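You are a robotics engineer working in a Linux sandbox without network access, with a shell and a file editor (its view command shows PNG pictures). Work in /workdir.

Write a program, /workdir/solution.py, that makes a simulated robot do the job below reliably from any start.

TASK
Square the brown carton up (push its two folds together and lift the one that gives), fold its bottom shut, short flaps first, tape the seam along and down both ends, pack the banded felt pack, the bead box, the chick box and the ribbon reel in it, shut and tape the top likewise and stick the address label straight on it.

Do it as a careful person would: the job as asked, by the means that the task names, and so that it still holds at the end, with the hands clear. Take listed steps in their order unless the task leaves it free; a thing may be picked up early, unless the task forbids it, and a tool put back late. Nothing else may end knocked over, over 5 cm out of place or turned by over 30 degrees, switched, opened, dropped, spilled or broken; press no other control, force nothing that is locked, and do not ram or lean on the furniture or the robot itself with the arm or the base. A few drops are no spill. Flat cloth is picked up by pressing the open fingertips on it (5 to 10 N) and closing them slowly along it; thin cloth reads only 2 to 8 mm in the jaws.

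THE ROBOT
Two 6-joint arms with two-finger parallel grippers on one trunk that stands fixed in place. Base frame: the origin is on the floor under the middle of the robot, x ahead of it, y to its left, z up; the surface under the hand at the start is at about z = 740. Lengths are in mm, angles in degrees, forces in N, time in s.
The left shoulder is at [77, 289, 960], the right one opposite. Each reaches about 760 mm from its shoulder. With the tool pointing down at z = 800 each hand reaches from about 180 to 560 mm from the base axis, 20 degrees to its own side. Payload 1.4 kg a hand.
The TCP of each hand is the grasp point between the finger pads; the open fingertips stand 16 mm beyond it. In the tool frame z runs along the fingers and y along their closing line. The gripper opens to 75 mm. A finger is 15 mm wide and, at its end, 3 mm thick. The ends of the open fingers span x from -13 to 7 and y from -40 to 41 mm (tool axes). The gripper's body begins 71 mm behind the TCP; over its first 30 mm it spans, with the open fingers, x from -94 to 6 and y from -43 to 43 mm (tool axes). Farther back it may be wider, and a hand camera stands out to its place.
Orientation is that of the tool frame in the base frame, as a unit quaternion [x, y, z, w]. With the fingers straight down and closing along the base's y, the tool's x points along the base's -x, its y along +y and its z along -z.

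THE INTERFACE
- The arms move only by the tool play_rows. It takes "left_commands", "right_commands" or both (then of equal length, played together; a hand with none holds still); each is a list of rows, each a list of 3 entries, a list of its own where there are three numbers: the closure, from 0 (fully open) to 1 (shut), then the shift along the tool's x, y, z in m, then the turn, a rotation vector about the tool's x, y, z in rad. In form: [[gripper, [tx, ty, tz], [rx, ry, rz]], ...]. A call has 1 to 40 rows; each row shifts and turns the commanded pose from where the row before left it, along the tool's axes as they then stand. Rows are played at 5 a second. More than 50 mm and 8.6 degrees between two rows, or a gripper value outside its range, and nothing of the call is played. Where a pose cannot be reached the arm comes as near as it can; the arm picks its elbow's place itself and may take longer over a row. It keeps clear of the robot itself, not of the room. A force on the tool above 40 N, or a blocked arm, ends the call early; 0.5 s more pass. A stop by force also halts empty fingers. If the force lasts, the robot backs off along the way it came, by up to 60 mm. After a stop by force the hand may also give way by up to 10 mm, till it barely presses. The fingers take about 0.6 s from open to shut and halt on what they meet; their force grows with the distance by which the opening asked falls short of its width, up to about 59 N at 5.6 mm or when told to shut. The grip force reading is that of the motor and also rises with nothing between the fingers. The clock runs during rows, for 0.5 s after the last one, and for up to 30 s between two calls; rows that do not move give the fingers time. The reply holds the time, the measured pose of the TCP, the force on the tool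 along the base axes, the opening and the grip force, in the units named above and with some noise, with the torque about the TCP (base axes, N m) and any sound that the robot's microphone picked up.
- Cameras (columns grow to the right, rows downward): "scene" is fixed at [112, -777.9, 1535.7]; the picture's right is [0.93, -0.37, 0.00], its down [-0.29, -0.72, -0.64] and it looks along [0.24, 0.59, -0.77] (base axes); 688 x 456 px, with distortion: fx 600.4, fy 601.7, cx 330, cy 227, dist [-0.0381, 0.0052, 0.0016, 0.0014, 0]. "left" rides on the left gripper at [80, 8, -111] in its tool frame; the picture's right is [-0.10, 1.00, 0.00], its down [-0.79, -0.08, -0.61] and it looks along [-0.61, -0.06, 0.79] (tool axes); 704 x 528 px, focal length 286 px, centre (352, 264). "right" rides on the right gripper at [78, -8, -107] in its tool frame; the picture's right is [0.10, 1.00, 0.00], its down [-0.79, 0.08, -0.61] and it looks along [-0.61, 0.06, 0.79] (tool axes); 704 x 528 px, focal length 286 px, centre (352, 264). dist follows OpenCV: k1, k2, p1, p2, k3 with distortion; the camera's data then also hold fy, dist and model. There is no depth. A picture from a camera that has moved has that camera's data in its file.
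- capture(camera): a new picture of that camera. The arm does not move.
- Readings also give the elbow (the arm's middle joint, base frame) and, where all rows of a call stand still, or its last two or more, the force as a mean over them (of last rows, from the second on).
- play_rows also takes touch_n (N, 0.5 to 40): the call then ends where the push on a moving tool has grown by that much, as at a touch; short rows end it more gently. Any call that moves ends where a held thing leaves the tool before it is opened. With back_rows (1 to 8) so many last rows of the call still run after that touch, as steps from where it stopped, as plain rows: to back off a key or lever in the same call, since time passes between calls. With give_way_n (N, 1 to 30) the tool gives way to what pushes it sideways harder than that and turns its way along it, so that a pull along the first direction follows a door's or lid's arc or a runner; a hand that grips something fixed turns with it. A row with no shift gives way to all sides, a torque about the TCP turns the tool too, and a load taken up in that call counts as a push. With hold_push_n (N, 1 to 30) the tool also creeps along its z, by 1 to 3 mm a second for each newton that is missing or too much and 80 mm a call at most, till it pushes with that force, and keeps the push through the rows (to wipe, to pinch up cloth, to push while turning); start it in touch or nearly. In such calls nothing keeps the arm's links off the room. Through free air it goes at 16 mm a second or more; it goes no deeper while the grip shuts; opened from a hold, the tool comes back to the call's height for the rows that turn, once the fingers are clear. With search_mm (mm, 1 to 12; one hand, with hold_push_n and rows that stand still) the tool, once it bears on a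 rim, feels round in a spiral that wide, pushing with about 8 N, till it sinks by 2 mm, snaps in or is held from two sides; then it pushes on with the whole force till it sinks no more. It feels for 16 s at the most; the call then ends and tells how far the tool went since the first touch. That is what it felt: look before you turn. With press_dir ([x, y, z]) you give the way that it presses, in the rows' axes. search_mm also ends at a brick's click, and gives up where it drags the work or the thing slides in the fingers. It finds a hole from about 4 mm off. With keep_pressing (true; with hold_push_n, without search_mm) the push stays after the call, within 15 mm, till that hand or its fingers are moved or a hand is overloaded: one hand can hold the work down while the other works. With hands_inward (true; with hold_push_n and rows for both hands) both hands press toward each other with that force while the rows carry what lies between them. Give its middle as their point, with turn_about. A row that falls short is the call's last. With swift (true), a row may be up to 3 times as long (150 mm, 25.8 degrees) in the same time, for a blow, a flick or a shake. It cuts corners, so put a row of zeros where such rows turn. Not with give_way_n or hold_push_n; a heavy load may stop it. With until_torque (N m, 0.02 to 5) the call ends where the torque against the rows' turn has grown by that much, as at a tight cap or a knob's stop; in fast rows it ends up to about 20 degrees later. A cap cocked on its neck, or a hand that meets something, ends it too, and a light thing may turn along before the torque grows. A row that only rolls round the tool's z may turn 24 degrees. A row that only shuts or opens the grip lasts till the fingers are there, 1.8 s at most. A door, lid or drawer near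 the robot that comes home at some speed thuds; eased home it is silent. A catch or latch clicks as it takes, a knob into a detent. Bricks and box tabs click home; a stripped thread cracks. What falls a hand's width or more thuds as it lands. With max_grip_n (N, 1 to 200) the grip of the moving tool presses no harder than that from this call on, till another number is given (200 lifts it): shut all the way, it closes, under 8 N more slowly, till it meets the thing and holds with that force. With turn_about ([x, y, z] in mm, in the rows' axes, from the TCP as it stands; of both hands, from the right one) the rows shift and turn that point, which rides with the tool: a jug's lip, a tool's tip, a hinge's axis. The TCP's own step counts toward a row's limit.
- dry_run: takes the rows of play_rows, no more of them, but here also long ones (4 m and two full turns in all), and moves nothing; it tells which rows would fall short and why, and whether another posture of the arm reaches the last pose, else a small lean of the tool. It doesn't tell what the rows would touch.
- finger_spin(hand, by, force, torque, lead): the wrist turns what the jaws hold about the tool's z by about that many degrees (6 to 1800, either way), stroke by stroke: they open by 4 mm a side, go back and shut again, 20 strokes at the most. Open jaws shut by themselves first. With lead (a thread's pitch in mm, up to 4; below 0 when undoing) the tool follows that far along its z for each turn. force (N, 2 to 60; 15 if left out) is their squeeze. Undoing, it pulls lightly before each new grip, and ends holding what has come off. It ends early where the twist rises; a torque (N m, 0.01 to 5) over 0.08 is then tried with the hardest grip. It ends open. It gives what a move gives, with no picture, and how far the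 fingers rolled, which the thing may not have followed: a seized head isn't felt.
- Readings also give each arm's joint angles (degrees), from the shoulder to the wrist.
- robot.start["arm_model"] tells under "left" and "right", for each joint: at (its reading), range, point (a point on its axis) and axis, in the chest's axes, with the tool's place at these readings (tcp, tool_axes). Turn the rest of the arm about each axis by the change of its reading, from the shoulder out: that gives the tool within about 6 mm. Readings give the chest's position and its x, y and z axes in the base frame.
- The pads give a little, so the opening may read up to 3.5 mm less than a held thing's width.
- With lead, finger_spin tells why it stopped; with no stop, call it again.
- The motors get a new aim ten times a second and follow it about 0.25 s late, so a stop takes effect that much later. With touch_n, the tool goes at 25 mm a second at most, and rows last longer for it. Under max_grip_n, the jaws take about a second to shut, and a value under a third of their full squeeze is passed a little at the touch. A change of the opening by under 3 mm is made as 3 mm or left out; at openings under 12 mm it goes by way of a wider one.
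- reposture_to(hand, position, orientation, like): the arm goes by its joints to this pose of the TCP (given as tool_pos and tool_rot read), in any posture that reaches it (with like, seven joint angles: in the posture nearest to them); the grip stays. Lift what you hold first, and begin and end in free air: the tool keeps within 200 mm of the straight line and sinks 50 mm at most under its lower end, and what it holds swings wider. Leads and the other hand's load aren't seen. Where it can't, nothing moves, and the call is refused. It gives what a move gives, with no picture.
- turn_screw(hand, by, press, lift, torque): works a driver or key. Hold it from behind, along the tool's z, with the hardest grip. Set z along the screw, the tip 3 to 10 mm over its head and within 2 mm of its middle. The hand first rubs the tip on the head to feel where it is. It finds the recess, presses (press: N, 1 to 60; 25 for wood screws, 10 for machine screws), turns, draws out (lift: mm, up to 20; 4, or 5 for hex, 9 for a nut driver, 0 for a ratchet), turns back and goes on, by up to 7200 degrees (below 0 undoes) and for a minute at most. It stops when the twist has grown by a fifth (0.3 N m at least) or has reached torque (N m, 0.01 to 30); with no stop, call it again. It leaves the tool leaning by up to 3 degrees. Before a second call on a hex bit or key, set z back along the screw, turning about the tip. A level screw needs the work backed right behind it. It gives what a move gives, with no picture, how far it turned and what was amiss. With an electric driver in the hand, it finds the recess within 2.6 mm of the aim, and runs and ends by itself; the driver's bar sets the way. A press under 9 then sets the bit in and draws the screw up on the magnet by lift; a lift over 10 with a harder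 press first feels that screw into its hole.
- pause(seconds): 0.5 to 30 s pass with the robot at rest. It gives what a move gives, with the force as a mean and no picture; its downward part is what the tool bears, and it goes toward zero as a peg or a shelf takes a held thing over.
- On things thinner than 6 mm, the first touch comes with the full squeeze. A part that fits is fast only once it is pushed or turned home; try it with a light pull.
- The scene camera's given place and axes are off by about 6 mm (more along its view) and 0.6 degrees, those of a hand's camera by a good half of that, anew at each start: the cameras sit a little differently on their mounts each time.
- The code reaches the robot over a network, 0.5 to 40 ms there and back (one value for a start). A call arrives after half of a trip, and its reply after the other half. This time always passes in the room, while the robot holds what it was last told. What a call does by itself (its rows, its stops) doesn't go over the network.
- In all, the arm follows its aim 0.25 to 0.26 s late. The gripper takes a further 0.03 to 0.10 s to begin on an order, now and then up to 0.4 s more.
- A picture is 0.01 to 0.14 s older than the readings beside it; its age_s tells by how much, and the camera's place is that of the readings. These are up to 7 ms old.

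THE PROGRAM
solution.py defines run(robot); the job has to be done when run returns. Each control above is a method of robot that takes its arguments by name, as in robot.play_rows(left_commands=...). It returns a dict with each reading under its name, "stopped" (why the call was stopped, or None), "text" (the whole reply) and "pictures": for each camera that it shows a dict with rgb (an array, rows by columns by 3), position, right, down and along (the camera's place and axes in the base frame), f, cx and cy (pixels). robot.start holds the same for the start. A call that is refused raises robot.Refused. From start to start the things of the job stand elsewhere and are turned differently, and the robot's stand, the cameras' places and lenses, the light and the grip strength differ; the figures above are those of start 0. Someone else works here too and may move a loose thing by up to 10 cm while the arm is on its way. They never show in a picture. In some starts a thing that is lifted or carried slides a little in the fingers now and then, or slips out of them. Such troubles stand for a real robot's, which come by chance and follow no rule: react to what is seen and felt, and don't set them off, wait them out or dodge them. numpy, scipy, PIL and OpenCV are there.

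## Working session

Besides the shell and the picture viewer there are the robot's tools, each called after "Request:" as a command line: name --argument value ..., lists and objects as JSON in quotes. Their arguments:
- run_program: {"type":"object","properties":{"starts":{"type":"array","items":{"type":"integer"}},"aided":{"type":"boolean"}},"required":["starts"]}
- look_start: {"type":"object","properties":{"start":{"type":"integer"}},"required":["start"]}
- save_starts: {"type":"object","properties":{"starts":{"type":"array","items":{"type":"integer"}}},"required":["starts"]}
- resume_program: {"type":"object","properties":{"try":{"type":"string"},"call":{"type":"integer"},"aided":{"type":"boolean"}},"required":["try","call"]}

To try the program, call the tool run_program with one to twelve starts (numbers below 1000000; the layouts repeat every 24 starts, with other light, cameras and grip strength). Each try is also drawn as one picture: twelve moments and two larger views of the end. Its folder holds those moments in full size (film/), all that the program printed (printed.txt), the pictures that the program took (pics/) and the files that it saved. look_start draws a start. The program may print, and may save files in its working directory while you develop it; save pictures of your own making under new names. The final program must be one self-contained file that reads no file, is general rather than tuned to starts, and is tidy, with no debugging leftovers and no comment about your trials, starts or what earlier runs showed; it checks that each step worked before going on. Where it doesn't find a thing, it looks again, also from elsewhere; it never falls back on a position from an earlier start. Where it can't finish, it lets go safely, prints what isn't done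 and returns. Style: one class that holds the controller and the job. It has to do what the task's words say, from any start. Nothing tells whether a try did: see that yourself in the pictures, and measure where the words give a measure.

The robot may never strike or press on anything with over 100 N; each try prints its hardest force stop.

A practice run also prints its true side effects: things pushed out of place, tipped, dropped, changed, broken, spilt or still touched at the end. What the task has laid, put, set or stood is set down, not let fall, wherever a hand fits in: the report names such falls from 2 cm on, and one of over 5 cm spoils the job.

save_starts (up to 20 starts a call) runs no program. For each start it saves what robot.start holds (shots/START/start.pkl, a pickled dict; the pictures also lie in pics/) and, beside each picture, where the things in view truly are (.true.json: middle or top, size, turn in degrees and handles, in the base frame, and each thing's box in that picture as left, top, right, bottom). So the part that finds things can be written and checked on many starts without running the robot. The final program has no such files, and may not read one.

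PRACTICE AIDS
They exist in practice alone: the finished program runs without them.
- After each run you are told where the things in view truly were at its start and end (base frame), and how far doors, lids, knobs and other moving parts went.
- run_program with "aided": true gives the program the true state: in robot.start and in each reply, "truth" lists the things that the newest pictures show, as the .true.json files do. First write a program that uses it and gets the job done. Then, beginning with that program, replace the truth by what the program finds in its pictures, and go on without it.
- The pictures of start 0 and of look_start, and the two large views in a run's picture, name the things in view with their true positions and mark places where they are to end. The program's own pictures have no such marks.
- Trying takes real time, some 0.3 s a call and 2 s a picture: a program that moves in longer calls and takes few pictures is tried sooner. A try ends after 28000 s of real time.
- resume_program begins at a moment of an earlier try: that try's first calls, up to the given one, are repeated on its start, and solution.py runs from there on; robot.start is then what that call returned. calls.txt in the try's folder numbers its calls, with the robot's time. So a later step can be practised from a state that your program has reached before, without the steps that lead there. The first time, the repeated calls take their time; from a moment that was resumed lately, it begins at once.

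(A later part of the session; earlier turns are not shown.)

```bash
cd /workdir && cat src/80_pack.py src/28_sight.py
```

```text
    # ------------------------------------------------------------------ the goods

    def plan_pick(self, hand, name, place, lean):
        """A way down to a thing, which the jaws take across its width; the hand leans by so much at the most."""
        centre, axes, half = bulk(name, place)[name]
        slanted = lean > 0
        tilt, roll, spin, aside = combinations(np.arange(-lean, lean + 1, 4), (-10, 0, 10) if slanted else (0,), spins(half),
                                               (-1, 0, 1) if slanted and half[0] > half[1] else (0,))
        tool = axes @ turn(Z, spin) @ DOWN @ turn(Y, tilt) @ turn(X, roll)
        tip = TIP + times(np.where(half[0] > half[1], 4, -1), X)
        depth = np.minimum(13 + np.abs(roll) / 2 + np.abs(tilt) / 10, 2 * half[2] - 5 - np.abs(roll) / 2 - 10 * np.abs(sin(tilt)))
        place = centre + times(half[2] - depth, Z) + times(aside * (half[0] - 17), axes[:, 0])
        knots = [dict(place=place + times(height, unit(Z - tool[:, :, 2])), axes=tool, blocks=self.surroundings(name),
                      dislike=np.abs(tilt) / 6 + np.abs(roll) / 3 + 6 * np.abs(aside)) for height in (80, 40, 0)]
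        return self.plan(hand, knots, tip, min(2 * half[1] + 22, STROKE), PARKED, rigid=True, touching=True)

    def pick(self, hand, name, lean):
        """Take a thing and tell its centre and axes in the tool's frame."""
        way = self.approach(name, lambda: {hand: self.plan_pick(hand, name, self.places[name], lean)})[hand]
        centre, axes, half = self.blocks[name]
        self.follow({hand: way}, [1], mm=15)
        self.settle(hand, way["q"][2])
        position, tool = self.pose(hand)
        squeeze, give = (9, 18) if name == "felt pack" else (20, 8)
        if not -give < self.jaws(hand, 0, max_grip_n=squeeze) - 2 * half[1] < 4:
            self.let_go(hand, way["opening"])
            self.follow({hand: way}, [1, 0], mm=20)
            raise Trouble(f"the fingers missed the {name}")
        point, held = tool.T @ (centre - position) * vec(1, 0, 1), frame(tool[2] * vec(1, 0, 1), X + 0.01 * Z)
        balls = filled(half)
        self.holding[hand], self.load[hand] = True, np.column_stack([point + balls[:, :3] @ held.T, balls[:, 3]])
        self.forget(name)
        self.follow({hand: way}, [1, 0], mm=20)
        return point, held

    def let_go(self, hand, opening):
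        self.holding[hand], self.load[hand] = False, np.zeros((0, 4))
        self.jaws(hand, opening, max_grip_n=200)

    def plan_set(self, hand, name, grip, place):
        """A way on which a held thing comes down on the table."""
        (point, held), (centre, axes, half) = grip, bulk(name, place)[name]
        knots = [dict(place=centre + height * Z, axes=axes @ turn(Z, spins(half)) @ held.T, blocks=self.surroundings("table"))
                 for height in (70, 20, 0)]
        return self.plan(hand, knots, point, 2 * half[1] + 14, self.angles(OTHER[hand]), rigid=True)

    def move_thing(self, name, places):
        """Take a thing to the first of some places that the hand can reach."""
        hand, = self.best_hand(lambda hand: self.plan_pick(hand, name, self.places[name], MOST_LEAN))
        grip = self.pick(hand, name, MOST_LEAN)
        for place in chain(places, [self.places[name]]):
            way = self.plan_set(hand, name, grip, place)
            if way:
                break
        else:
            raise Trouble(f"there is no room for the {name}")
        self.arrive({hand: {**way, "opening": 0}})
        self.follow({hand: way}, [1], mm=15)
        self.settle(hand, way["q"][2])
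        self.let_go(hand, way["opening"])
        self.note(name, place)
        self.follow({hand: way}, [1, 0], mm=20)

    def plan_stow(self, box, name, grip):
        """A way on which the right hand lowers a thing into the carton.

        The short flaps will sweep both ends of the carton, so the things lie in two stacks across its middle. The
        hand nearly fills the carton; it leans so as to reach the sides.
        """
        (centre, axes), (point, held), half = box, grip, GOODS[name]
        side, out, under = STOWAGE[name]
        floor = TABLE + FLOOR + (2 * GOODS[under][2] if under else 0)
        last = axes @ turn(X, side * 18) @ frame(-Z, -X)
        place = vec(*centre[:2], floor + 3 + np.abs(last[2] @ held) @ half) + axes @ vec(6, side * out, 0) - last @ (point * Z)
        blocks = self.surroundings("carton") + open_carton(box, dict.fromkeys(FLAPS, 0))
        knots = []
        for height in (205, 170, 135, 105, 80, 60, 40, 22, 0):
            pitch, ahead, back, rise = combinations(np.arange(0, height / 5 + 1, 5), np.arange(0, height / 6 + 1, 8),
                                                    np.linspace(0, min(height / 3, out), 4), (0,) if height else (0, 3, 6, 9))
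            knots.append(dict(place=place + times(height + rise, Z) + times(ahead, axes[:, 0]) - times(side * back, axes[:, 1]),
                              axes=axes @ turn(X, side * 18) @ turn(Y, -pitch) @ frame(-Z, -X), blocks=blocks, dislike=rise / 3))
        way = self.plan("right", knots, 0 * Z, 2 * half[1] + 7, PARKED)
        return way and {**way, "opening": 0}

    def stow(self, name, grip):
        ways = self.approach("carton", lambda: {"right": self.plan_stow(self.box, name, grip)})
        self.follow(ways, [1, 2], mm=16)
        trim = self.track(ways, range(3, 9), gain=0.5, most=4, mm=12)
        self.let_go("right", 2 * GOODS[name][1] + 7)
        self.follow(ways, range(7, -1, -1), trim=trim, mm=16)

    def plan_shift(self, hand, start, goal):
        """A way on which one hand takes the open carton by a flap and slides it to another place."""
        (centre, axes), (end, end_axes) = start, goal
        flap, slant, side = combinations(range(4), range(-48, 49, 6), (1, -1))
        out = np.array([sign * np.eye(3)[axis] for axis, sign in FLAPS.values()])[flap.astype(int)]
        fingers = times(sin(slant), np.cross(Z, out)) - times(cos(slant), Z)
        grip, point = frame(fingers, times(side, np.cross(out, fingers))), out * (OUTSIDE - CARD / 2) + (SHORT_CREASE + FLAP - 14) * Z
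        swing = arctan(*(axes[:, [1, 0]].T @ end_axes[:, 0]))
        knots = []
        for share, back in [(0, 65), (0, 0), (0.33, 0), (0.67, 0), (1, 0), (1, 65)]:
            c, a = centre + share * (end - centre), turn(Z, share * swing) @ axes
            knots.append(dict(place=c + apply(a, point - back * fingers), axes=a @ grip, dislike=np.abs(slant) / 40,
                              blocks=self.surroundings("carton") + open_carton((c, a), dict.fromkeys(FLAPS, 0))))
        return self.plan(hand, knots, 0 * Z, 44, PARKED, rigid=True)

    def shift(self, goal):
        ways = self.approach("carton", lambda: self.best_hand(lambda hand: self.plan_shift(hand, self.box, goal)))
        hand, = ways
        self.settle(hand, ways[hand]["q"][1])
        if not 0.8 < self.jaws(hand, 0) < 8:
            raise Trouble("the fingers missed the flap")
        self.follow(ways, [2, 3, 4], mm=10)
        self.jaws(hand, 44)
        self.follow(ways, [5], mm=15)
        self.expect(goal, self.bends[1:5], self.bends[5:])
        self.locate("carton")

    def handovers(self, name):
        """Places beside the carton from which the right hand can take a thing upright."""
        for y, x, azimuth in zip(*combinations((-40, -70, -10, 20), (400, 370, 430), (-20, -45, 5, 30, -70))):
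            if self.ashore(bulk(name, (x, y, azimuth))[name]) > 10 and self.plan_pick("right", name, (x, y, azimuth), 0):
                yield vec(x, y, azimuth)

    def pack(self, name):
        for _ in range(3):
            if not self.plan_pick("right", name, self.places[name], 0):
                self.move_thing(name, chain(self.handovers(name), self.free_places(name, [], WORK)))
        self.stow(name, self.pick("right", name, 0))


# What the things look like: hue and saturation from and to, and the most brightness beside the table's.
COLOURS = {"carton": (22, 40, 0.27, 0.8, 2), "gun": (-10, 12, 0.42, 1, 2), "feeder": (200, 225, 0.09, 0.32, 0.62),
           "felt pack": (312, 348, 0.2, 0.6, 2), "bead box": (205, 222, 0.4, 1, 2), "chick box": (40, 60, 0.5, 1, 2),
           "ribbon reel": (115, 160, 0.3, 1, 2)}
FEEDER, LABEL, LABEL_PLACE = vec(59.5, 54.2, 35.6), vec(38, 57, 0.1), vec(0, -30, 75)
# The panels of the flat carton: middle, slope, half length and half width.
FLAT = ((0, 0, 1.9, 0, 112, 48), (0, 0, 1.9, 0, 106.5, 124.4), (-36, 0, 7.9, 2, 76, 45), (-35, 0, 7.9, 2, 71.3, 121.2),
        (151, 0, 10.6, 0, 111, 48), (150, 0, 10.6, 0, 106.7, 124.4), (186, 0, 4.4, 2, 76, 45), (185, 0, 4.4, 2, 71.3, 121.2))
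OPEN_TIPS = np.array([(5.5, -39.1, 15), (5.5, 39.1, 15)], float)
TURNS = {"flat carton": range(-180, 0, 10), "gun": range(-56, 57, 8), "feeder": range(-130, -49, 10), "ribbon reel": (0,),
         **dict.fromkeys(("felt pack", "bead box", "chick box"), range(0, 180, 15))}
FAIR_MATCH, GOOD_MATCH = 0.5, 0.8
SHIFTS = [70 * heading(deg) for deg in range(0, 360, 60)] + [25 * Z, -25 * Z]
GATES = (24, 16, 10, 6, 4, 2.5, 1.5, 1.5)
CAMERA, SIGHT = vec(80, 0, -111), unit(vec(-0.3, 0, 1))
MAP_STEP = 4.0
MAP = np.stack(np.meshgrid(np.arange(60, 760, MAP_STEP), np.arange(-740, 460, MAP_STEP), TABLE, indexing="ij"), -1)[:, :, 0]

# How far the errors of an arm (joints, base, camera's place, camera's turn) may lie from none, and from the calibrated ones.
UNKNOWN = vec(0.6, 0.6, 0.7, 3, 2, 2.5, 12, 4, 5, 4, 3, 5, 0.3, 0.3, 0.3)
SLACK = np.repeat([0.3, 2, 0.01, 0.01], [6, 3, 3, 3])

# Joint angles from which the hands look over the table, and which together show the errors of the joints.
SURVEY = {"left": ((22, 0, 108, 78, 87, 22), (1, 25, 78, 76, 78, 1), (14, 35, 72, 52, 90, 14), (29, 15, 125, 11, 40, 106),
                   (37, 49, 42, 75, 38, -12), (64, 52, 45, 68, 112, -41), (52, 32, 96, 6, 107, -71),
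                   (22, 12, 121, 30, 37, -97), (58, -20, 156, -11, 102, -46)),
          "right": ((0, -4, 112, 79, 90, 0), (-32, 37, 64, 78, 82, -33), (-31, 19, 101, 67, 43, -85),
                    (7, -29, 165, -7, 106, -88), (66, 26, 109, 77, 138, -83), (31, 34, 64, 78, 83, 31),
                    (64, -5, 123, 42, 126, 89), (-22, 34, 97, 63, 44, 80), (-17, -76, 139, 64, 86, -39))}


def placed(blocks, centre, axes):
    return [(centre + axes @ middle, axes @ own, half) for middle, own, half in blocks]


def disc(centre, radius, half_height):
    return [(centre, turn(Z, deg), vec(1.017 * radius * cos(15), 1.017 * radius * sin(15), half_height)) for deg in range(0, 180, 30)]


def panels(skew, upper, lower):
    """Blocks for the walls and flaps of a carton, about its middle; the flaps' angles come in the order of FLAPS."""
    across, blocks = heading(90 - skew), []
    for (axis, sign), up, down in zip(FLAPS.values(), upper, lower):
        out = sign * (np.cross(across, Z), Y)[axis]
        middle = sign * (HALF_LENGTH * X, HALF_WIDTH * across)[axis] + out * CARD / 2
        half, height = ((HALF_WIDTH, SHORT_CREASE), (HALF_LENGTH, HALF_HEIGHT))[axis]
        blocks.append((middle, frame(Z, out), vec(CARD / 2, half, height)))
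        for end, deg in ((1, up), (-1, down)):
            way = end * cos(deg) * Z - sin(deg) * out
            blocks.append((middle + end * height * Z + way * FLAP / 2, frame(way, cos(deg) * out + end * sin(deg) * Z),
                           vec(CARD / 2, half - 3.3, FLAP / 2)))
    return blocks


def looks(name):
    """Blocks for the coloured parts of a thing that keeps its shape, about the point on the table that tells its place."""
    if name == "gun":
        return disc(ROLL + (GUN_HEIGHT + 23.5) * Z, 36.8, 3) + [(vec(-227.3, 31, GUN_HEIGHT), np.eye(3), vec(65.3, 10, 15.6))]
    if name == "flat carton":
        return [(vec(*middle), turn(Y, -slope), vec(half_length, half_width, 1.9)) for *middle, slope, half_length, half_width in FLAT]
    if name == "felt pack":
        return [(vec(37.5 * side, 0, 24.2), np.eye(3), vec(17.5, 26.1, 2)) for side in (1, -1)]
    half = GOODS.get(name, FEEDER)
    return disc(half[2] * Z, half[0] - 2, half[2] + 0.6) if half[0] == half[1] else [(half[2] * Z, np.eye(3), half)]


def on_table(place):
    """The pose that belongs to x, y and a turn."""
    return vec(*place[:2], TABLE), turn(Z, place[2])


def rigid_model(name, place, spread=(30, 30, 20)):
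    """What fit needs to know of a thing that keeps its shape."""
    blocks = looks(name)
    return dict(colour=name.replace("flat ", ""), shape=lambda p: placed(blocks, *on_table(p)), guess=vec(*place), spread=vec(*spread))


def footprint(block):
    """A level block drawn out up and down without end."""
    centre, axes, half = block
    return centre, axes, np.where(np.abs(axes[2]) > 0.9, 2000, half)


def spots(block):
    """Points spread over a level block."""
    centre, axes, half = block
    x, y = combinations(np.linspace(-1, 1, 7), np.linspace(-1, 1, 5))
    return centre + times(x * half[0], axes[:, 0]) + times(y * half[1], axes[:, 1])


def patch(place, first, last, half_width):
    """A piece of the table and all above it, from first to last along the heading of a place."""
    origin, axes = on_table(place)
    return origin + axes[:, 0] * (first + last) / 2, axes, vec((last - first) / 2, half_width, 2000)


def between(start, goal, share, pivot=HALF_WIDTH * X):
    """The place of a thing on its way to another, as it turns about a point of its own: the flat carton's middle."""
    first, last = (place[:2] + (turn(Z, place[2]) @ pivot)[:2] for place in (start, goal))
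    azimuth = start[2] + share * (goal[2] - start[2])
    return vec(*first + share * (last - first) - (turn(Z, azimuth) @ pivot)[:2], azimuth)


def bulk(name, place):
    """The blocks that the arms have to keep clear of, for a thing at a place."""
    origin, axes = on_table(place)
    if name == "gun":
        return gun_blocks(lying_gun(place))
    if name == "feeder":
        return {name: (origin + FEEDER[2] * Z, axes, FEEDER), "feeder label": (origin + axes @ LABEL_PLACE, axes, LABEL)}
    if name == "flat carton":
        return {"carton": (origin + axes @ vec(HALF_WIDTH, 0, 6), axes, vec(186, 124, 6))}
    return {name: (origin + GOODS[name][2] * Z, axes, GOODS[name])}


def carton_model(box, angles):
    """What fit needs to know of the opened carton; its angles are its skew and those of its upper and lower flaps."""
    centre, axes = box
    loose = np.r_[1 if min(angles[1:5]) > 85 or min(angles[5:]) > 85 else 10, np.where(angles[1:] > 85, 0.01, 5 + angles[1:] / 4)]
    return dict(colour="carton", guess=np.r_[centre[:2], 0, angles], spread=np.r_[25, 25, 12, loose],
                shape=lambda p: placed(panels(p[3], p[4:8], p[8:]), vec(*p[:2], centre[2]), turn(Z, p[2]) @ axes))


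def ray_gaps(origins, directions, blocks):
    """The angle (rad) by which each ray misses the blocks; it is negative for a ray that hits."""
    middle, axes, half = (np.array(part) for part in zip(*blocks))
    start = origins @ axes - middle[:, None] @ axes
    way, half = directions @ axes, half[:, None]
    one, two = [1, 2, 0], [2, 0, 1]
    beyond = np.abs(np.cross(start, way)) - half[..., one] * np.abs(way[..., two]) - half[..., two] * np.abs(way[..., one])
    return ((beyond / np.sqrt(1.0001 - way ** 2)).max(-1) / np.maximum(-(start * way).sum(-1), 80)).min(0)


class View:
    """A picture of a hand's camera, with the joint readings at which it was taken."""

    def __init__(self, hand, q, picture, white):
        self.hand, self.q, self.focal, self.middle = hand, q, picture["f"], vec(picture["cx"], picture["cy"]) - 0.5
        position, tool = forward(hand, q)[:2]
        self.mount = tool.T @ (picture["position"] - position), tool.T @ frame(picture["along"], picture["right"])
        self.edges = {}
        self.rgb = np.float32(picture["rgb"] / white)
        self.hue, self.saturation, self.value = cv2.split(cv2.cvtColor(cv2.GaussianBlur(self.rgb, (0, 0), 1.1), cv2.COLOR_RGB2HSV))

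    def camera(self, error):
        """The camera's true place and axes, given the errors of the joints, of the arm's base and of the mount."""
        position, tool = forward(self.hand, self.q + offsets(self.q, error))[:2]
        twist = Rotation.from_rotvec(error[12:], degrees=True).as_matrix()
        return position + error[6:9] + tool @ (self.mount[0] + error[9:12]), tool @ twist @ self.mount[1]

    def pixels(self, points, error):
        origin, axes = self.camera(error)
        local = (points - origin) @ axes
        return self.middle + self.focal * local[..., :2] / np.maximum(local[..., 2:], 1)

    def mask(self, colour):
        first, last, pale, strong, bright = COLOURS[colour]
        mask = ((self.hue - first) % 360 < last - first) & (pale < self.saturation) & (self.saturation < strong)
        return cv2.morphologyEx(np.uint8(mask & (0.07 < self.value) & (self.value < bright)), cv2.MORPH_OPEN, np.ones((3, 3)))

    def patches(self, colour):
        """The mask of a colour, with printed fields and other gaps filled in."""
        mask = self.mask(colour)
        for contour in cv2.findContours(cv2.morphologyEx(mask, cv2.MORPH_CLOSE, np.ones((5, 5))), cv2.RETR_EXTERNAL, cv2.CHAIN_APPROX_SIMPLE)[0]:
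            cv2.fillConvexPoly(mask, cv2.convexHull(contour), 1)
        return mask

    def hidden(self):
        """Where the picture shows the robot's dark parts."""
        return np.uint8((self.value < 0.52) & (self.saturation < 0.14))

    @staticmethod
    def sample(image, pixels):
        pixels = np.float32(pixels)
        return cv2.remap(np.float32(image), pixels[..., 0], pixels[..., 1], cv2.INTER_LINEAR, borderValue=(np.nan,) * 3)

    def rays(self, pixels):
        return unit(np.column_stack([(pixels - self.middle) / self.focal, np.ones(len(pixels))]))

    def outline(self, colour):
        if colour not in self.edges:
            self.edges[colour] = self.trace(colour)
        return self.edges[colour]

    def trace(self, colour):
        """Rays, in the camera's axes, to the edge of what has a colour where nothing dark lies beyond, and just outside it."""
        contours = [c[:, 0] for c in cv2.findContours(self.mask(colour), cv2.RETR_EXTERNAL, cv2.CHAIN_APPROX_NONE)[0] if len(c) > 24]
        if not contours:
            return np.zeros((2, 0, 3))
        points = np.vstack([c[::3] for c in contours])
        tangent = np.vstack([(np.roll(c, -3, 0) - np.roll(c, 3, 0))[::3] for c in contours]) + 1e-6
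        out = unit(tangent[:, ::-1] * vec(-1, 1))
        across = points[:, None] + out[:, None] * np.arange(-3, 4.1, 0.5)[:, None]
        colours = self.sample(self.rgb, across)
        step = colours[:, :2].mean(1) - colours[:, -2:].mean(1)
        inside = ((colours - colours[:, -2:].mean(1, keepdims=True)) * step[:, None]).sum(-1) / ((step ** 2).sum(-1)[:, None] + 1e-6)
        points = points + out * (np.clip(inside, 0, 1).sum(1, keepdims=True) / 2 - 2.85)
        good = (self.sample(self.value, across)[:, -1] > 0.5) & (np.linalg.norm(step, axis=1) > 0.15)
        return np.array([self.rays(points[good]), self.rays(points[good] + out[good])])


def fingertip_hint(views):
    """A function that tells how far the open fingertips, as one hand's views show them, lie from where its errors put them."""
    view, found = views[0], []
    position, tool = forward(view.hand, view.q + offsets(view.q, np.zeros(15)))[:2]
    image = np.percentile([other.value + other.saturation for other in views], 75, axis=0)
    for tip in OPEN_TIPS:
        end, shaft = view.pixels(position + np.array([tip, tip - vec(2, -np.sign(tip[1]), 10)]) @ tool.T, np.zeros(15))
        pixels = end + np.stack(np.meshgrid(*[np.arange(-24, 24, 0.25)] * 2), -1)
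        window = view.sample(image, pixels)
        parts = cv2.connectedComponents(np.uint8(window < np.percentile(window, (4, 70)).mean()))[1]
        finger = pixels[parts == np.bincount(parts[-1])[1:].argmax() + 1]
        reach = finger @ unit(end - shaft)
        found.append(finger[reach > reach.max() - 2].mean(0))

    def hint(errors):
        mount = np.r_[np.zeros(9), errors[view.hand][9:]]
        return (view.pixels(position + OPEN_TIPS @ tool.T, mount) - found).ravel() / 0.8

    return hint
```

```bash
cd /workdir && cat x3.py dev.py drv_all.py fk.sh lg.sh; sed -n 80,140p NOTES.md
```

```text
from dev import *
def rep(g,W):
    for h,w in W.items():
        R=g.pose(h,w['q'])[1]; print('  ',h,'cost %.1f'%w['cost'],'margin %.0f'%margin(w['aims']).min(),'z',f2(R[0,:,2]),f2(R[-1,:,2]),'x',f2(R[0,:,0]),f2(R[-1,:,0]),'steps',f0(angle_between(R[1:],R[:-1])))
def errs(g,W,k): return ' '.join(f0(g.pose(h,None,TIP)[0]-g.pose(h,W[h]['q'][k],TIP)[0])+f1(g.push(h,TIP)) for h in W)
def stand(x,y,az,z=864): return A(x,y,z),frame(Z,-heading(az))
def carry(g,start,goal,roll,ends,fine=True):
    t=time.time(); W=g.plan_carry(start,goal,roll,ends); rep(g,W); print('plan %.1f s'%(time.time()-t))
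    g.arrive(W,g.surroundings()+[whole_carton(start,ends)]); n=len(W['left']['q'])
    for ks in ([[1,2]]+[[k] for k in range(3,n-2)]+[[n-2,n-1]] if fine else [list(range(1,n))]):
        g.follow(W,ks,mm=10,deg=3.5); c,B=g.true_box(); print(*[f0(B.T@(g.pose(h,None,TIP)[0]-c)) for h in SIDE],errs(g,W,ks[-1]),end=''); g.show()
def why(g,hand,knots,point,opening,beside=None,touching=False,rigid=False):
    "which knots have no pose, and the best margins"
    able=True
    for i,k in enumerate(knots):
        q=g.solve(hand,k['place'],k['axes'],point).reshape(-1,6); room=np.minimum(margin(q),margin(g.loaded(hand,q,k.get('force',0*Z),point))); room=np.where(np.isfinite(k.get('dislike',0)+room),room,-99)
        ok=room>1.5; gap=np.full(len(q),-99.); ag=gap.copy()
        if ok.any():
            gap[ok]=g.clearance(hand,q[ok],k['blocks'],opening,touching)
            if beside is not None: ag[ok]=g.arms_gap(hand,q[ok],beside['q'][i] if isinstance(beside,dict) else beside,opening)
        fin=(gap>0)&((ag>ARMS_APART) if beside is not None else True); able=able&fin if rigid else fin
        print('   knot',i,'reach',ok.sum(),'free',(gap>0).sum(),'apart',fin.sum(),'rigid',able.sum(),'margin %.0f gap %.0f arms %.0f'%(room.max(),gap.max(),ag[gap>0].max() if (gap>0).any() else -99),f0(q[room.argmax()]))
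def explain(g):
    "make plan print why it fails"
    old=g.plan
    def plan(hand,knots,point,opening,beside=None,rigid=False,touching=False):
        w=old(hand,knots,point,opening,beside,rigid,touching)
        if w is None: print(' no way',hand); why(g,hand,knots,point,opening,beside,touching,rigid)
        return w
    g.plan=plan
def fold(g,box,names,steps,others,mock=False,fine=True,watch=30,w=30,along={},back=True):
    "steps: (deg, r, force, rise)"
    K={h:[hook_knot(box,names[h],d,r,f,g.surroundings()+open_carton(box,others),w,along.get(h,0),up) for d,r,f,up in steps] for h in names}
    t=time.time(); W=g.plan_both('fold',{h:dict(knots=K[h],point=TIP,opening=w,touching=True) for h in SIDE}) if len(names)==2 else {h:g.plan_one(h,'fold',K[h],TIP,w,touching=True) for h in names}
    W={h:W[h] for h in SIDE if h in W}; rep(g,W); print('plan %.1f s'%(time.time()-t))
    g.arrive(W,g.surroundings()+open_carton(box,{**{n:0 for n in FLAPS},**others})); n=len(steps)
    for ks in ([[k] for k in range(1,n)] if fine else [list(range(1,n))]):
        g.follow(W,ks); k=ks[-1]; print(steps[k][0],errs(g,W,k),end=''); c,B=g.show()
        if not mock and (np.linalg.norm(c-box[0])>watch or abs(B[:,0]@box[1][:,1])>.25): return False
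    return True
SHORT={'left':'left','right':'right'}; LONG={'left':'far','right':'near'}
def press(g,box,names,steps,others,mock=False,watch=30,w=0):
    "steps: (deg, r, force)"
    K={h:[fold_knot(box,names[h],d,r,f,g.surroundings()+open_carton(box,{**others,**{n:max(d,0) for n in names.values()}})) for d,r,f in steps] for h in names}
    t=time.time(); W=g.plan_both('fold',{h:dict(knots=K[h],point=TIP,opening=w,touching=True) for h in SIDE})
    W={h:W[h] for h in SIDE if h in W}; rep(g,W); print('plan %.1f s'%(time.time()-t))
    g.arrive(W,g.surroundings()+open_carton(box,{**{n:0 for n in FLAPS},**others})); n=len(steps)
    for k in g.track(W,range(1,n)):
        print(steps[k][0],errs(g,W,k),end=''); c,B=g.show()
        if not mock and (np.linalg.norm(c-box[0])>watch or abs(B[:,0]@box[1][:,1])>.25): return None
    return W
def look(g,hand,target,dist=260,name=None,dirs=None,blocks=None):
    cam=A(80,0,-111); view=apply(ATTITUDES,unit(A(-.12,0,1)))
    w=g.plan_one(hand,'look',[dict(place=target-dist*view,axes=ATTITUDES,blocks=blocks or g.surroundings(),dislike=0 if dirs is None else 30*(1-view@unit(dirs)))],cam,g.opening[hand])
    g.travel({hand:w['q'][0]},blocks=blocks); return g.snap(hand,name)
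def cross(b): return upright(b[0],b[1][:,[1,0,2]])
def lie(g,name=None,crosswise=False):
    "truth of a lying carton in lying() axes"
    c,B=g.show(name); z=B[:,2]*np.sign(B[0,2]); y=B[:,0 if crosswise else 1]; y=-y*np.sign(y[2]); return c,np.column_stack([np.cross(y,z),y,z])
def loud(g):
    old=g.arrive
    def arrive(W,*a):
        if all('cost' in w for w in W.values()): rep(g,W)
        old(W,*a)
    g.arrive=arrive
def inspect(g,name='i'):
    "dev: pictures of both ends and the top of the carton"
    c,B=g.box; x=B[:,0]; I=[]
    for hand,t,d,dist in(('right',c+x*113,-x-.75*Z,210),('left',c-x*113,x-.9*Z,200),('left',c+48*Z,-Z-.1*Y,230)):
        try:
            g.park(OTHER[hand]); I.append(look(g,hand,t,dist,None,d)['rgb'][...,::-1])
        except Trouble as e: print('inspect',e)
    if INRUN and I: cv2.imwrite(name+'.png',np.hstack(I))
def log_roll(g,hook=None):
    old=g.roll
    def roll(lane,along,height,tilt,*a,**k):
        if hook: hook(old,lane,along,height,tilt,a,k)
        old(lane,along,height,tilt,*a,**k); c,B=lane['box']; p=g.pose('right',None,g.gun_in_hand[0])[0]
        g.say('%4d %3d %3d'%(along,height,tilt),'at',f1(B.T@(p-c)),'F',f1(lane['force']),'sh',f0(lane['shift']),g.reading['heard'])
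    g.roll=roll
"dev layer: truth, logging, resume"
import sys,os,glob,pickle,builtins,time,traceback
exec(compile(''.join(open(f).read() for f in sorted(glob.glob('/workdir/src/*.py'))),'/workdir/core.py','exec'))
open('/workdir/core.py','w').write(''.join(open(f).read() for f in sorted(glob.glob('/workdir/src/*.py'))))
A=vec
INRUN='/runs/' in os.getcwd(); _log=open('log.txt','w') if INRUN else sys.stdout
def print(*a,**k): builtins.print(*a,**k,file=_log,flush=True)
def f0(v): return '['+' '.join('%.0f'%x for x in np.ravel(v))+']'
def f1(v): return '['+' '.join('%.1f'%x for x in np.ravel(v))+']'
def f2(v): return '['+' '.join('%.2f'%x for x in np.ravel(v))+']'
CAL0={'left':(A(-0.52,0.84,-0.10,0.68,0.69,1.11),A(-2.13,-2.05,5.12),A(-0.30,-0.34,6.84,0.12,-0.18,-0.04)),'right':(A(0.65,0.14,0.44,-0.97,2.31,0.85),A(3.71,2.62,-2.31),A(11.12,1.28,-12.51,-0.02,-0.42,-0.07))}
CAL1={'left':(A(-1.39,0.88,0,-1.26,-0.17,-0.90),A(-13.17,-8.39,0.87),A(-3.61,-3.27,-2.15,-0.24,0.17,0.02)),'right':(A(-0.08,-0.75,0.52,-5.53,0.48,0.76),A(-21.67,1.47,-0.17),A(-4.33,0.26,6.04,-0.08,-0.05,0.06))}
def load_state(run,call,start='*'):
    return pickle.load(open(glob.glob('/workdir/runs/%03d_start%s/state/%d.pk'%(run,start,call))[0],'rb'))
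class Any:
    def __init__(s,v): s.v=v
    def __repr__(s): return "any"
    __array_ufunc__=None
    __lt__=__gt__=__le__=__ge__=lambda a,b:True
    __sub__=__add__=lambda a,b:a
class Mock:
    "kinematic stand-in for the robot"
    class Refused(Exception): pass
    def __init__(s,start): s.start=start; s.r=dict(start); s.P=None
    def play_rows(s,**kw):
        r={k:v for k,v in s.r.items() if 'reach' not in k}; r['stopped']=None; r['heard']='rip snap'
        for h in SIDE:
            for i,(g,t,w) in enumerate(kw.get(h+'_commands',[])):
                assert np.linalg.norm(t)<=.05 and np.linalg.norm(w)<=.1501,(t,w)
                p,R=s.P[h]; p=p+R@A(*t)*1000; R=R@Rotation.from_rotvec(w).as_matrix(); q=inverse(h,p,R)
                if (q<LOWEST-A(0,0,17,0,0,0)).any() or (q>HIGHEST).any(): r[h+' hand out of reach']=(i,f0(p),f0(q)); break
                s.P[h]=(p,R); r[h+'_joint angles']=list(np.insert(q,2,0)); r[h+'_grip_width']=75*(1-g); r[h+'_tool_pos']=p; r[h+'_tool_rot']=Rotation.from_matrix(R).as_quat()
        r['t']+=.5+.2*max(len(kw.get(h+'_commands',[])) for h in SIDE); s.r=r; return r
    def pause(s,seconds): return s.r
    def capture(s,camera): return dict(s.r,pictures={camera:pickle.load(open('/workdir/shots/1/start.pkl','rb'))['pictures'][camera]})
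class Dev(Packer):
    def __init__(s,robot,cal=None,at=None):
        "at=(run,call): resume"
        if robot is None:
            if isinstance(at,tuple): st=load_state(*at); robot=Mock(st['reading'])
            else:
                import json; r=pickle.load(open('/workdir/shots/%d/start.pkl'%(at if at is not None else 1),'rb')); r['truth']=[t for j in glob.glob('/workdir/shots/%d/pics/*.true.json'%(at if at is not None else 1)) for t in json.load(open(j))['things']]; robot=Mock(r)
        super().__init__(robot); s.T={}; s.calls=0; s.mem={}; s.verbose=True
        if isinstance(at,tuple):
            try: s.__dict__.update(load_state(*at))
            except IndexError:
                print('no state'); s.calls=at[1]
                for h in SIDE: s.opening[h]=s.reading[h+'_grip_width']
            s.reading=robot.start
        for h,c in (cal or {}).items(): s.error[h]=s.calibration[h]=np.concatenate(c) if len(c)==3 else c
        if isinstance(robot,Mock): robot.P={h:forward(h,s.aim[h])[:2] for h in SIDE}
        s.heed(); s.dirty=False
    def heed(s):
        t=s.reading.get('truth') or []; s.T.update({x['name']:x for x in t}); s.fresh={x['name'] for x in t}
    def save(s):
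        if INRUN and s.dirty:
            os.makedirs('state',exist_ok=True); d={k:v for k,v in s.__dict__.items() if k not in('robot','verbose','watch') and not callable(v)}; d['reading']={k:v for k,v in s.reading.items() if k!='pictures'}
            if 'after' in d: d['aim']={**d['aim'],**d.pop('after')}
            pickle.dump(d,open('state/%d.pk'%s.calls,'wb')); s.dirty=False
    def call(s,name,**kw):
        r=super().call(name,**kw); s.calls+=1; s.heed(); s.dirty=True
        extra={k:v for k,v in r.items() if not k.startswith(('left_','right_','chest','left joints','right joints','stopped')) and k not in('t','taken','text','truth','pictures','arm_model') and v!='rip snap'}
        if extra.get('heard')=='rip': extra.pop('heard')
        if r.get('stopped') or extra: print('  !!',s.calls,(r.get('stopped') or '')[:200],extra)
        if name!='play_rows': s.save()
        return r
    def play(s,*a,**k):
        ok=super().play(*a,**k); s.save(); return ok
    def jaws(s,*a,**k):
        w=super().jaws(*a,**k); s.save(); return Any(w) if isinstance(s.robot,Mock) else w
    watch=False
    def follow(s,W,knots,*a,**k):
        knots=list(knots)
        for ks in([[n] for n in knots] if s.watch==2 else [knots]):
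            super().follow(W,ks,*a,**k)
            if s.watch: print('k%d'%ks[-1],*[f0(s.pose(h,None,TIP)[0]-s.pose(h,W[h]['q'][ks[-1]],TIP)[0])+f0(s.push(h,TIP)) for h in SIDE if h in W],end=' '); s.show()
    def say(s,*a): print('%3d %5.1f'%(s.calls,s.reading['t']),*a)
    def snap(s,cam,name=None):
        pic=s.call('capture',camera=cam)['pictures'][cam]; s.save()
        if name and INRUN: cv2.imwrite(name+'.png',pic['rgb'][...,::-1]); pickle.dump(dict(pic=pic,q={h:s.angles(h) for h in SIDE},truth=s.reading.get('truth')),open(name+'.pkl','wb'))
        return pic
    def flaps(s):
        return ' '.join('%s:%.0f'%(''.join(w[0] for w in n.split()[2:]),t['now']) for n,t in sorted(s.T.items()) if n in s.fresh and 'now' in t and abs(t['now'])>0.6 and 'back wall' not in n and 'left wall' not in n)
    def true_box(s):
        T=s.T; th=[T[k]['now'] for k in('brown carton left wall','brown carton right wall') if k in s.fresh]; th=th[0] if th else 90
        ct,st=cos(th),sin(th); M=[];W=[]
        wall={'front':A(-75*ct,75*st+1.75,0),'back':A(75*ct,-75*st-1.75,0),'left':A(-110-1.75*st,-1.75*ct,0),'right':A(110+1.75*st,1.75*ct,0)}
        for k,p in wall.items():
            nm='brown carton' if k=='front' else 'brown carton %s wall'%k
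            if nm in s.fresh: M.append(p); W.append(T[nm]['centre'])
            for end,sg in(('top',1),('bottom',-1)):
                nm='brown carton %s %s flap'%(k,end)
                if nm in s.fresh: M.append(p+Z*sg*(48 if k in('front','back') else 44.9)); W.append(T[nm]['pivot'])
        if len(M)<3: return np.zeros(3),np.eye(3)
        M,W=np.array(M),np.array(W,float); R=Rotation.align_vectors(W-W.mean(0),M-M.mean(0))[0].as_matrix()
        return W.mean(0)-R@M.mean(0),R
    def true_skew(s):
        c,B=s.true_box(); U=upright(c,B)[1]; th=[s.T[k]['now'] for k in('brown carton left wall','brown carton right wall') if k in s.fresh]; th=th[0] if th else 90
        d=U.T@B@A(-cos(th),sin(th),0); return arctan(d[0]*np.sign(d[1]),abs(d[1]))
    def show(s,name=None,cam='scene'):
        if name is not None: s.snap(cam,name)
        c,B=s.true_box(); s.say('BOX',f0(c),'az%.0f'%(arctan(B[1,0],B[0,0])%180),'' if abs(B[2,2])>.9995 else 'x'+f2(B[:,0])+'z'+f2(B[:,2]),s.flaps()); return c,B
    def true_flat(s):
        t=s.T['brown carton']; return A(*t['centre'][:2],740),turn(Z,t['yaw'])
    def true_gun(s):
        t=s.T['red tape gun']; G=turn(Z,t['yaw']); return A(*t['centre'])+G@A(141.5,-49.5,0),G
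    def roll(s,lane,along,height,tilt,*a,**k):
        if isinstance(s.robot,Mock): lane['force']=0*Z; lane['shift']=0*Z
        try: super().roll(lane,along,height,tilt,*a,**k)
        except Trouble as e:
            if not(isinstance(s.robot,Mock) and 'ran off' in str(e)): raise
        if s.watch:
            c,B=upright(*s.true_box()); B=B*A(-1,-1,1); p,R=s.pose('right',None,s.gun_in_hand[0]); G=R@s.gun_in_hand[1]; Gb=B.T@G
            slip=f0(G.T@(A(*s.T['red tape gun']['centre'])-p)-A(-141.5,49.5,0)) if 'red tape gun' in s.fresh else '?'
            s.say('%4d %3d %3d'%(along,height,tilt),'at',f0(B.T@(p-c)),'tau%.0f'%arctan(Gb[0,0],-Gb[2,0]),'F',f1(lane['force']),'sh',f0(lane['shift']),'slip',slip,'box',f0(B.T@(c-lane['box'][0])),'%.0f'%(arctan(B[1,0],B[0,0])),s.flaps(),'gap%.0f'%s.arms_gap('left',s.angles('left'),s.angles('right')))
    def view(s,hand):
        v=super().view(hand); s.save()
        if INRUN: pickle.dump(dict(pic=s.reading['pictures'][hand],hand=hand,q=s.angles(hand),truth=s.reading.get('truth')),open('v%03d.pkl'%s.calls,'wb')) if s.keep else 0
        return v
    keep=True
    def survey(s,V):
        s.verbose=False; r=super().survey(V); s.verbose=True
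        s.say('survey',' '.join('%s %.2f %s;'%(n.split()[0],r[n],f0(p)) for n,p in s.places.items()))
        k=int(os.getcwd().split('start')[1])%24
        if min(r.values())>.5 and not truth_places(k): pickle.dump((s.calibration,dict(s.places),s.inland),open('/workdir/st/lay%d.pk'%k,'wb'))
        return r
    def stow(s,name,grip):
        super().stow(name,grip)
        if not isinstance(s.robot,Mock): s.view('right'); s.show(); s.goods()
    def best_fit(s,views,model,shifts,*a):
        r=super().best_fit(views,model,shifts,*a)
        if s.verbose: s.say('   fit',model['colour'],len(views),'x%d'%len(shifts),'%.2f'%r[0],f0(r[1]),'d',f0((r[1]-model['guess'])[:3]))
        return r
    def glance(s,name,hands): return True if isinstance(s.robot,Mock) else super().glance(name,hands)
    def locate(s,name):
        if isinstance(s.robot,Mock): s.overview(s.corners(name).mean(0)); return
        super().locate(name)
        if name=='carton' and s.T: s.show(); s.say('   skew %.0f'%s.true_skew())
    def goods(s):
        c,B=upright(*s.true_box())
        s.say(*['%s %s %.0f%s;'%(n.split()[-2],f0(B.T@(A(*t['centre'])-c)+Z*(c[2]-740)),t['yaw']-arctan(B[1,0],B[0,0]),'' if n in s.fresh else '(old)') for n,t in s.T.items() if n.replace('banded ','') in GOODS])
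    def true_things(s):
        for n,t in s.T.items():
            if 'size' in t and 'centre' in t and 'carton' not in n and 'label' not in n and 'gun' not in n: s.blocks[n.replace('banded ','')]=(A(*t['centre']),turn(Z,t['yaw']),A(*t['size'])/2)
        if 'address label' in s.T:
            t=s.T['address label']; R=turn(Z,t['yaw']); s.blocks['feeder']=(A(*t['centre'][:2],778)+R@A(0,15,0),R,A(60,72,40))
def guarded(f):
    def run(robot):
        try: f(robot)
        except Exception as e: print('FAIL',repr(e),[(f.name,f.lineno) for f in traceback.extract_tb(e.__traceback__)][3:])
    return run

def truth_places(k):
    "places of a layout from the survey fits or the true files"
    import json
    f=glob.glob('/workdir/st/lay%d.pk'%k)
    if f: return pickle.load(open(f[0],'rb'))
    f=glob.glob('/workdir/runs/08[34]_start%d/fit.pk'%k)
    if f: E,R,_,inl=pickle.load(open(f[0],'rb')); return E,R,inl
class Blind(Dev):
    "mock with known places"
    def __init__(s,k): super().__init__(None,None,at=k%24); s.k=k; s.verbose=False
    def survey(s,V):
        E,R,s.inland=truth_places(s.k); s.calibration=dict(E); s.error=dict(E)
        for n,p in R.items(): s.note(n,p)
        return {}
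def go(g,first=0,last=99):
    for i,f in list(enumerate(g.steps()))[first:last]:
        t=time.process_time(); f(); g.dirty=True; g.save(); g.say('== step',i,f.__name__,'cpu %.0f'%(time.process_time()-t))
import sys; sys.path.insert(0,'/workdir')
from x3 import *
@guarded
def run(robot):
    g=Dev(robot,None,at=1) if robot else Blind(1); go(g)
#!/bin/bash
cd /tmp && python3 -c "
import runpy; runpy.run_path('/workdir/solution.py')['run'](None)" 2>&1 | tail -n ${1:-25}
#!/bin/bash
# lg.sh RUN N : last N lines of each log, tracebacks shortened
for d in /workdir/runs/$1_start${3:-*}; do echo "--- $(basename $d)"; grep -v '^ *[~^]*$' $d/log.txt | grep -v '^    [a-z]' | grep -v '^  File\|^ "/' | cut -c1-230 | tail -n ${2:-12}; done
```

```bash
cd /workdir && ls runs | tail -15; cat solution.py; ./lg.sh 097 45; ./lg.sh 096 30 | cut -c1-150
```

```text
086_start5
087_start1
088_start1
088_start14
088_start3
088_start5
089_start1
090_start5
091_start5
092_start5
093_start5
094_start5
095_start5
096_start5
097_start5
import sys; sys.path.insert(0,'/workdir')
from x3 import *
@guarded
def run(robot):
    g=Dev(robot,None,at=(93,455,5)); g.take_gun(); log_roll(g); old=g.roll
    def roll(lane,along,height,tilt,*a,**k):
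        if height==12 and along<0:
            for h in(-2,1,4,7,10): old(lane,along,h,tilt,*a,**k)
        if height==-1 and along>0 and tilt==-52:
            for h in(9,6,3,1): old(lane,along,h,tilt,*a,**k)
        old(lane,along,height,tilt,*a,**k)
    g.roll=roll; g.tape(); g.snap('scene','s%d'%g.calls); g.snap('right','r%d'%g.calls);  g.lay_gun()
--- 097_start5
458 851.8    fit gun 1 x1 0.98 [649 -487 36] d [0 -1 -0]
465 861.6    fit carton 1 x1 0.97 [436 -86 -0 -1 90 90 45 46 90 90 90 90] d [-1 0 -0]
471 877.7 -145  -5  -3 at [-145.0 6.6 -14.3] F [0.3 0.4 1.7] sh [0 0 0] None
472 878.8 -134  -5  -3 at [-133.7 2.7 -6.4] F [0.4 -0.2 1.4] sh [0 0 0] None
473 880.5 -125  -5  -3 at [-121.3 0.1 -6.2] F [2.8 0.2 1.7] sh [4 0 0] None
474 881.7 -125  -5  -3 at [-119.4 0.4 -6.6] F [4.4 0.5 2.2] sh [6 0 0] rip
475 882.8 -125  -5  -3 at [-117.7 0.5 -5.8] F [5.9 0.6 2.3] sh [8 0 0] None
476 883.7 -125  -2  -3 at [-118.7 1.1 -3.5] F [5.6 0.7 2.6] sh [7 0 0] None
477 884.4 -125   1  -3 at [-119.0 2.1 -1.2] F [5.6 0.6 2.8] sh [7 0 0] None
  !! 478  {'heard': 'snap, rip'}
478 885.1 -125   4  -3 at [-118.8 1.2 3.2] F [5.5 0.4 2.8] sh [7 0 0] snap, rip
479 886.1 -125   7  -3 at [-118.9 1.3 5.8] F [5.5 0.3 2.9] sh [7 0 0] None
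480 886.8 -125  10  -3 at [-118.7 0.9 7.1] F [5.6 0.9 3.7] sh [7 0 0] None
481 887.5 -125  12  -3 at [-118.9 0.2 14.0] F [5.4 0.2 2.9] sh [7 0 0] rip
482 888.8 -125  30  -3 at [-118.8 -1.7 30.7] F [5.0 0.6 3.1] sh [7 0 0] rip
483 890.0 -125  43  -3 at [-119.6 -1.6 42.9] F [4.6 1.2 3.6] sh [6 0 0] None
484 891.6 -125  48  -3 at [-114.7 -5.4 56.7] F [1.5 0.9 2.1] sh [11 0 0] None
485 892.5 -127  58  -3 at [-113.2 -0.8 58.3] F [0.8 1.1 2.2] sh [11 0 0] None
486 893.4 -118  62  -3 at [-103.1 -1.3 62.2] F [0.5 1.8 2.6] sh [11 0 0] None
487 894.3 -107  62  -3 at [-94.0 1.2 62.3] F [0.4 1.5 2.4] sh [11 0 0] None
488 895.1 -104  61  -3 at [-92.3 0.6 62.1] F [0.4 1.1 2.1] sh [11 0 0] None
489 896.6 -102  61  -3 at [-91.7 0.8 61.1] F [0.4 1.0 -1.0] sh [11 0 -1] rip
490 898.1  -98  61  -3 at [-90.3 1.1 60.0] F [0.6 0.9 -3.9] sh [11 0 -2] None
491 899.6  -90  61  -3 at [-87.9 0.8 59.1] F [1.2 0.9 -6.7] sh [11 0 -3] None
492 901.1  -80  61  -3 at [-79.5 0.6 58.6] F [1.9 0.9 -8.6] sh [11 0 -3] rip
  !! 495  {'heard': 'rip, rip'}
495 909.5  -55  61 -12 at [-44.5 -2.3 59.0] F [2.0 1.8 -7.2] sh [11 0 -3] rip, rip
496 911.6  -25  61 -22 at [-15.1 -2.3 58.9] F [2.6 3.3 -6.5] sh [11 0 -3] rip
  !! 497  {'heard': 'rip, rip'}
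497 913.8    5  61 -32 at [10.2 1.0 58.1] F [3.9 4.9 -6.4] sh [11 0 -4] rip, rip
498 915.9   35  61 -42 at [39.3 6.8 57.9] F [3.6 3.7 -8.8] sh [11 0 -4] rip
499 918.0   65  61 -50 at [65.8 7.7 58.3] F [4.4 3.5 -7.9] sh [11 0 -3] rip
500 919.5   90  61 -52 at [97.9 4.0 58.7] F [4.0 2.5 -8.5] sh [11 0 -3] rip
503 928.2   99  61 -52 at [107.6 2.1 58.7] F [4.0 2.3 -7.1] sh [11 0 -3] rip
FAIL Trouble('the tape gun ran off the seam') [('roll', 11), ('roll', 78), ('roll', 109), ('roll', 1528)]
--- 096_start5
458 851.8    fit gun 1 x1 0.98 [649 -487 36] d [0 -1 -0]
465 861.8    fit carton 1 x1 0.97 [436 -86 -0 -1 90 90 45 46 90 90 90 90] d [-1 0 -0]
471 878.3 -145  -5  -3 at [-144.8 6.1 -13.4] F [0.3 0.3 1.4] None
472 879.4 -134  -5  -3 at [-133.7 1.4 -7.2] F [0.3 0.4 1.9] None
473 881.2 -125  -5  -3 at [-120.7 1.6 -5.9] F [2.8 0.1 1.6] None
474 882.5 -125  -5  -3 at [-119.4 0.8 -7.0] F [4.5 0.5 2.1] rip
475 883.6 -125  -5  -3 at [-117.9 1.2 -6.5] F [6.0 0.5 2.3] None
  !! 476  {'heard': 'snap, rip'}
476 885.1 -125  12  -3 at [-118.3 0.5 9.3] F [5.6 1.2 3.2] snap, rip
479 886.8 -125  30  -3 at [-119.3 1.6 30.0] F [5.1 0.6 2.8] rip
480 887.9 -125  43  -3 at [-119.8 1.5 40.5] F [4.6 0.7 3.2] rip
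481 889.4 -125  48  -3 at [-120.0 -3.0 51.5] F [1.9 0.9 2.9] None
482 890.5 -127  58  -3 at [-115.3 -1.4 58.7] F [0.6 1.2 2.9] None
483 891.5 -122  62  -3 at [-109.7 -0.7 65.8] F [0.5 0.8 2.0] None
484 893.8 -106  61  -3 at [-117.4 5.6 52.0] F [1.9 1.9 -1.3] rip
485 896.5  -95  61  -3 at [-118.0 42.4 6.9] F [6.0 4.0 2.6] rip
486 899.2  -80  61  -3 at [-94.8 60.6 -9.2] F [10.0 6.1 5.4] None
  !! 487  {'heard': 'snap'}
489 908.2  -55  61 -12 at [110.1 153.7 -32.8] F [-24.4 22.4 63.9] None
490 914.1  -25  61 -22 at [-165.3 341.0 41.8] F [188.1 -82.1 146.2] None
  !! 493  {'right hand out of reach, approached as far as the arm can': 'row 7 (row 7: joint 5 at its end (1 is at the shoulder); short by 8.0 mm and 
FAIL Trouble('the tape gun was stopped') [('roll', 8), ('roll', 109), ('roll', 1524)]
```

```bash
cd /workdir && ls start0/pics; ls v | head -50
```

```text
000_left.json
000_left.png
000_right.json
000_right.png
000_scene.json
000_scene.png
a.png
b.png
board.png
g.png
lay.png
lf.png
o.png
p.png
scenes0.png
scenes1.png
scenes2.png
scenes3.png
t.png
```

```bash
cd /workdir && ls runs/093_start5 | grep -v '^v[0-9]' | head -30; ls runs/091_start5 | grep -v '^v[0-9]' | head; grep -n "snap\|rip" runs/093_start5/log.txt | head -20; tail -30 runs/093_start5/printed.txt | cut -c1-300
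```

```text
calls.txt
film
film.png
log.txt
pics
printed.txt
solution.py
state
calls.txt
film
film.png
log.txt
pics
printed.txt
solution.py
state
61:  !! 476  {'heard': 'snap, rip'}
62:  !! 487  {'heard': 'rip, rip'}
63:  !! 490  {'heard': 'rip, rip'}
64:  !! 503  {'heard': 'snap, rip'}
65:  !! 508  {'heard': 'snap'}
```

View /workdir/runs/093_start5/film.png

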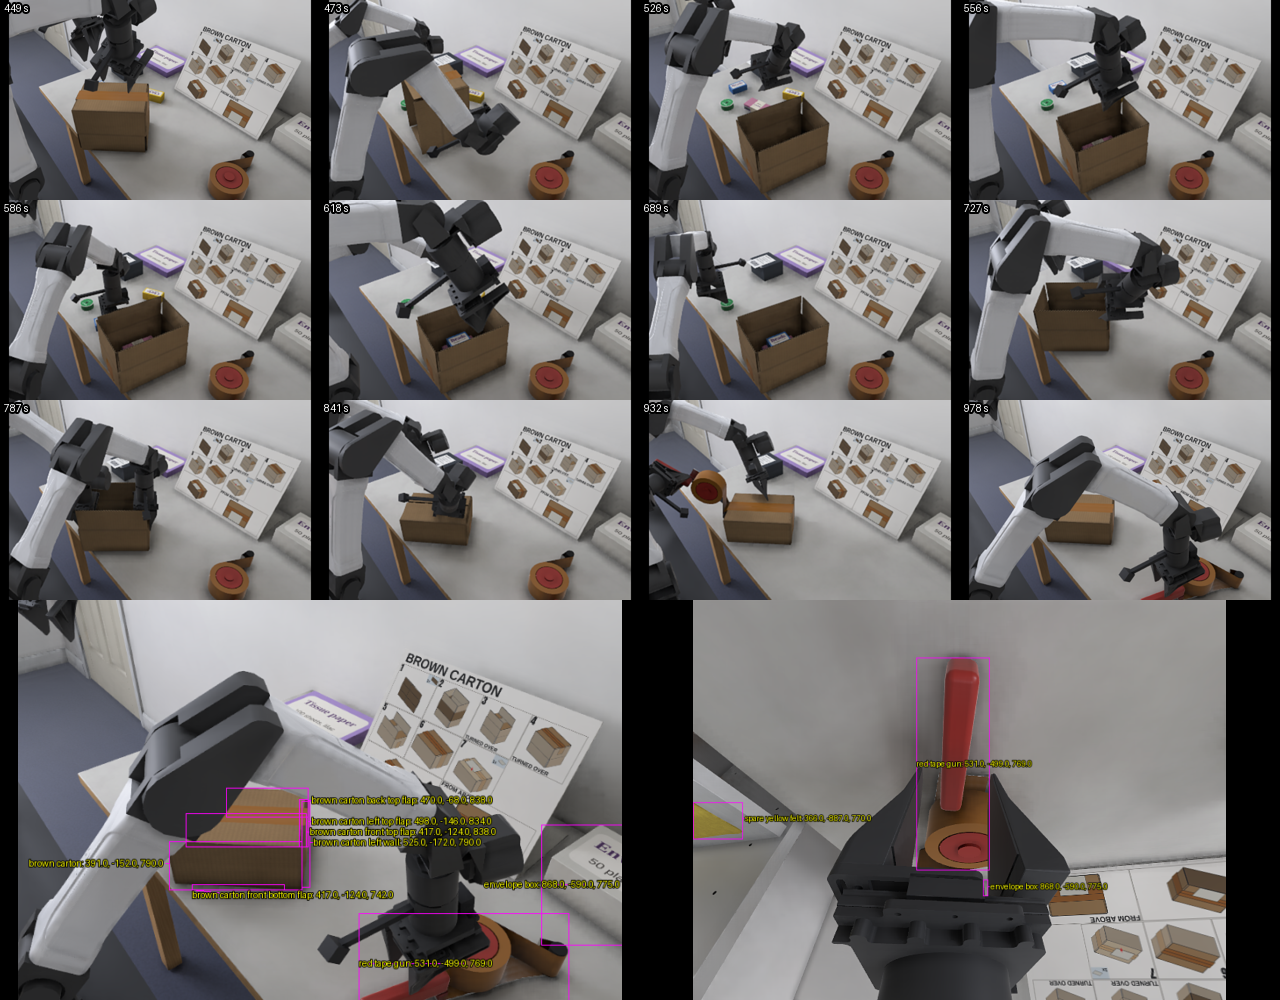

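```bash
cd /workdir && ls runs/09[45]_start5 | grep -v '^v[0-9]'; cat runs/094_start5/log.txt | cut -c1-160 | tail -20; cat runs/095_start5/log.txt | cut -c1-160 | tail -20
```

```text
runs/094_start5:
calls.txt
film
film.png
i.png
leaf.pkl
leaf.png
log.txt
pics
printed.txt
solution.py
state

runs/095_start5:
calls.txt
film
film.png
leaf0.pkl
leaf0.png
leaf1.pkl
leaf1.png
log.txt
pics
printed.txt
solution.py
state
150
200
```

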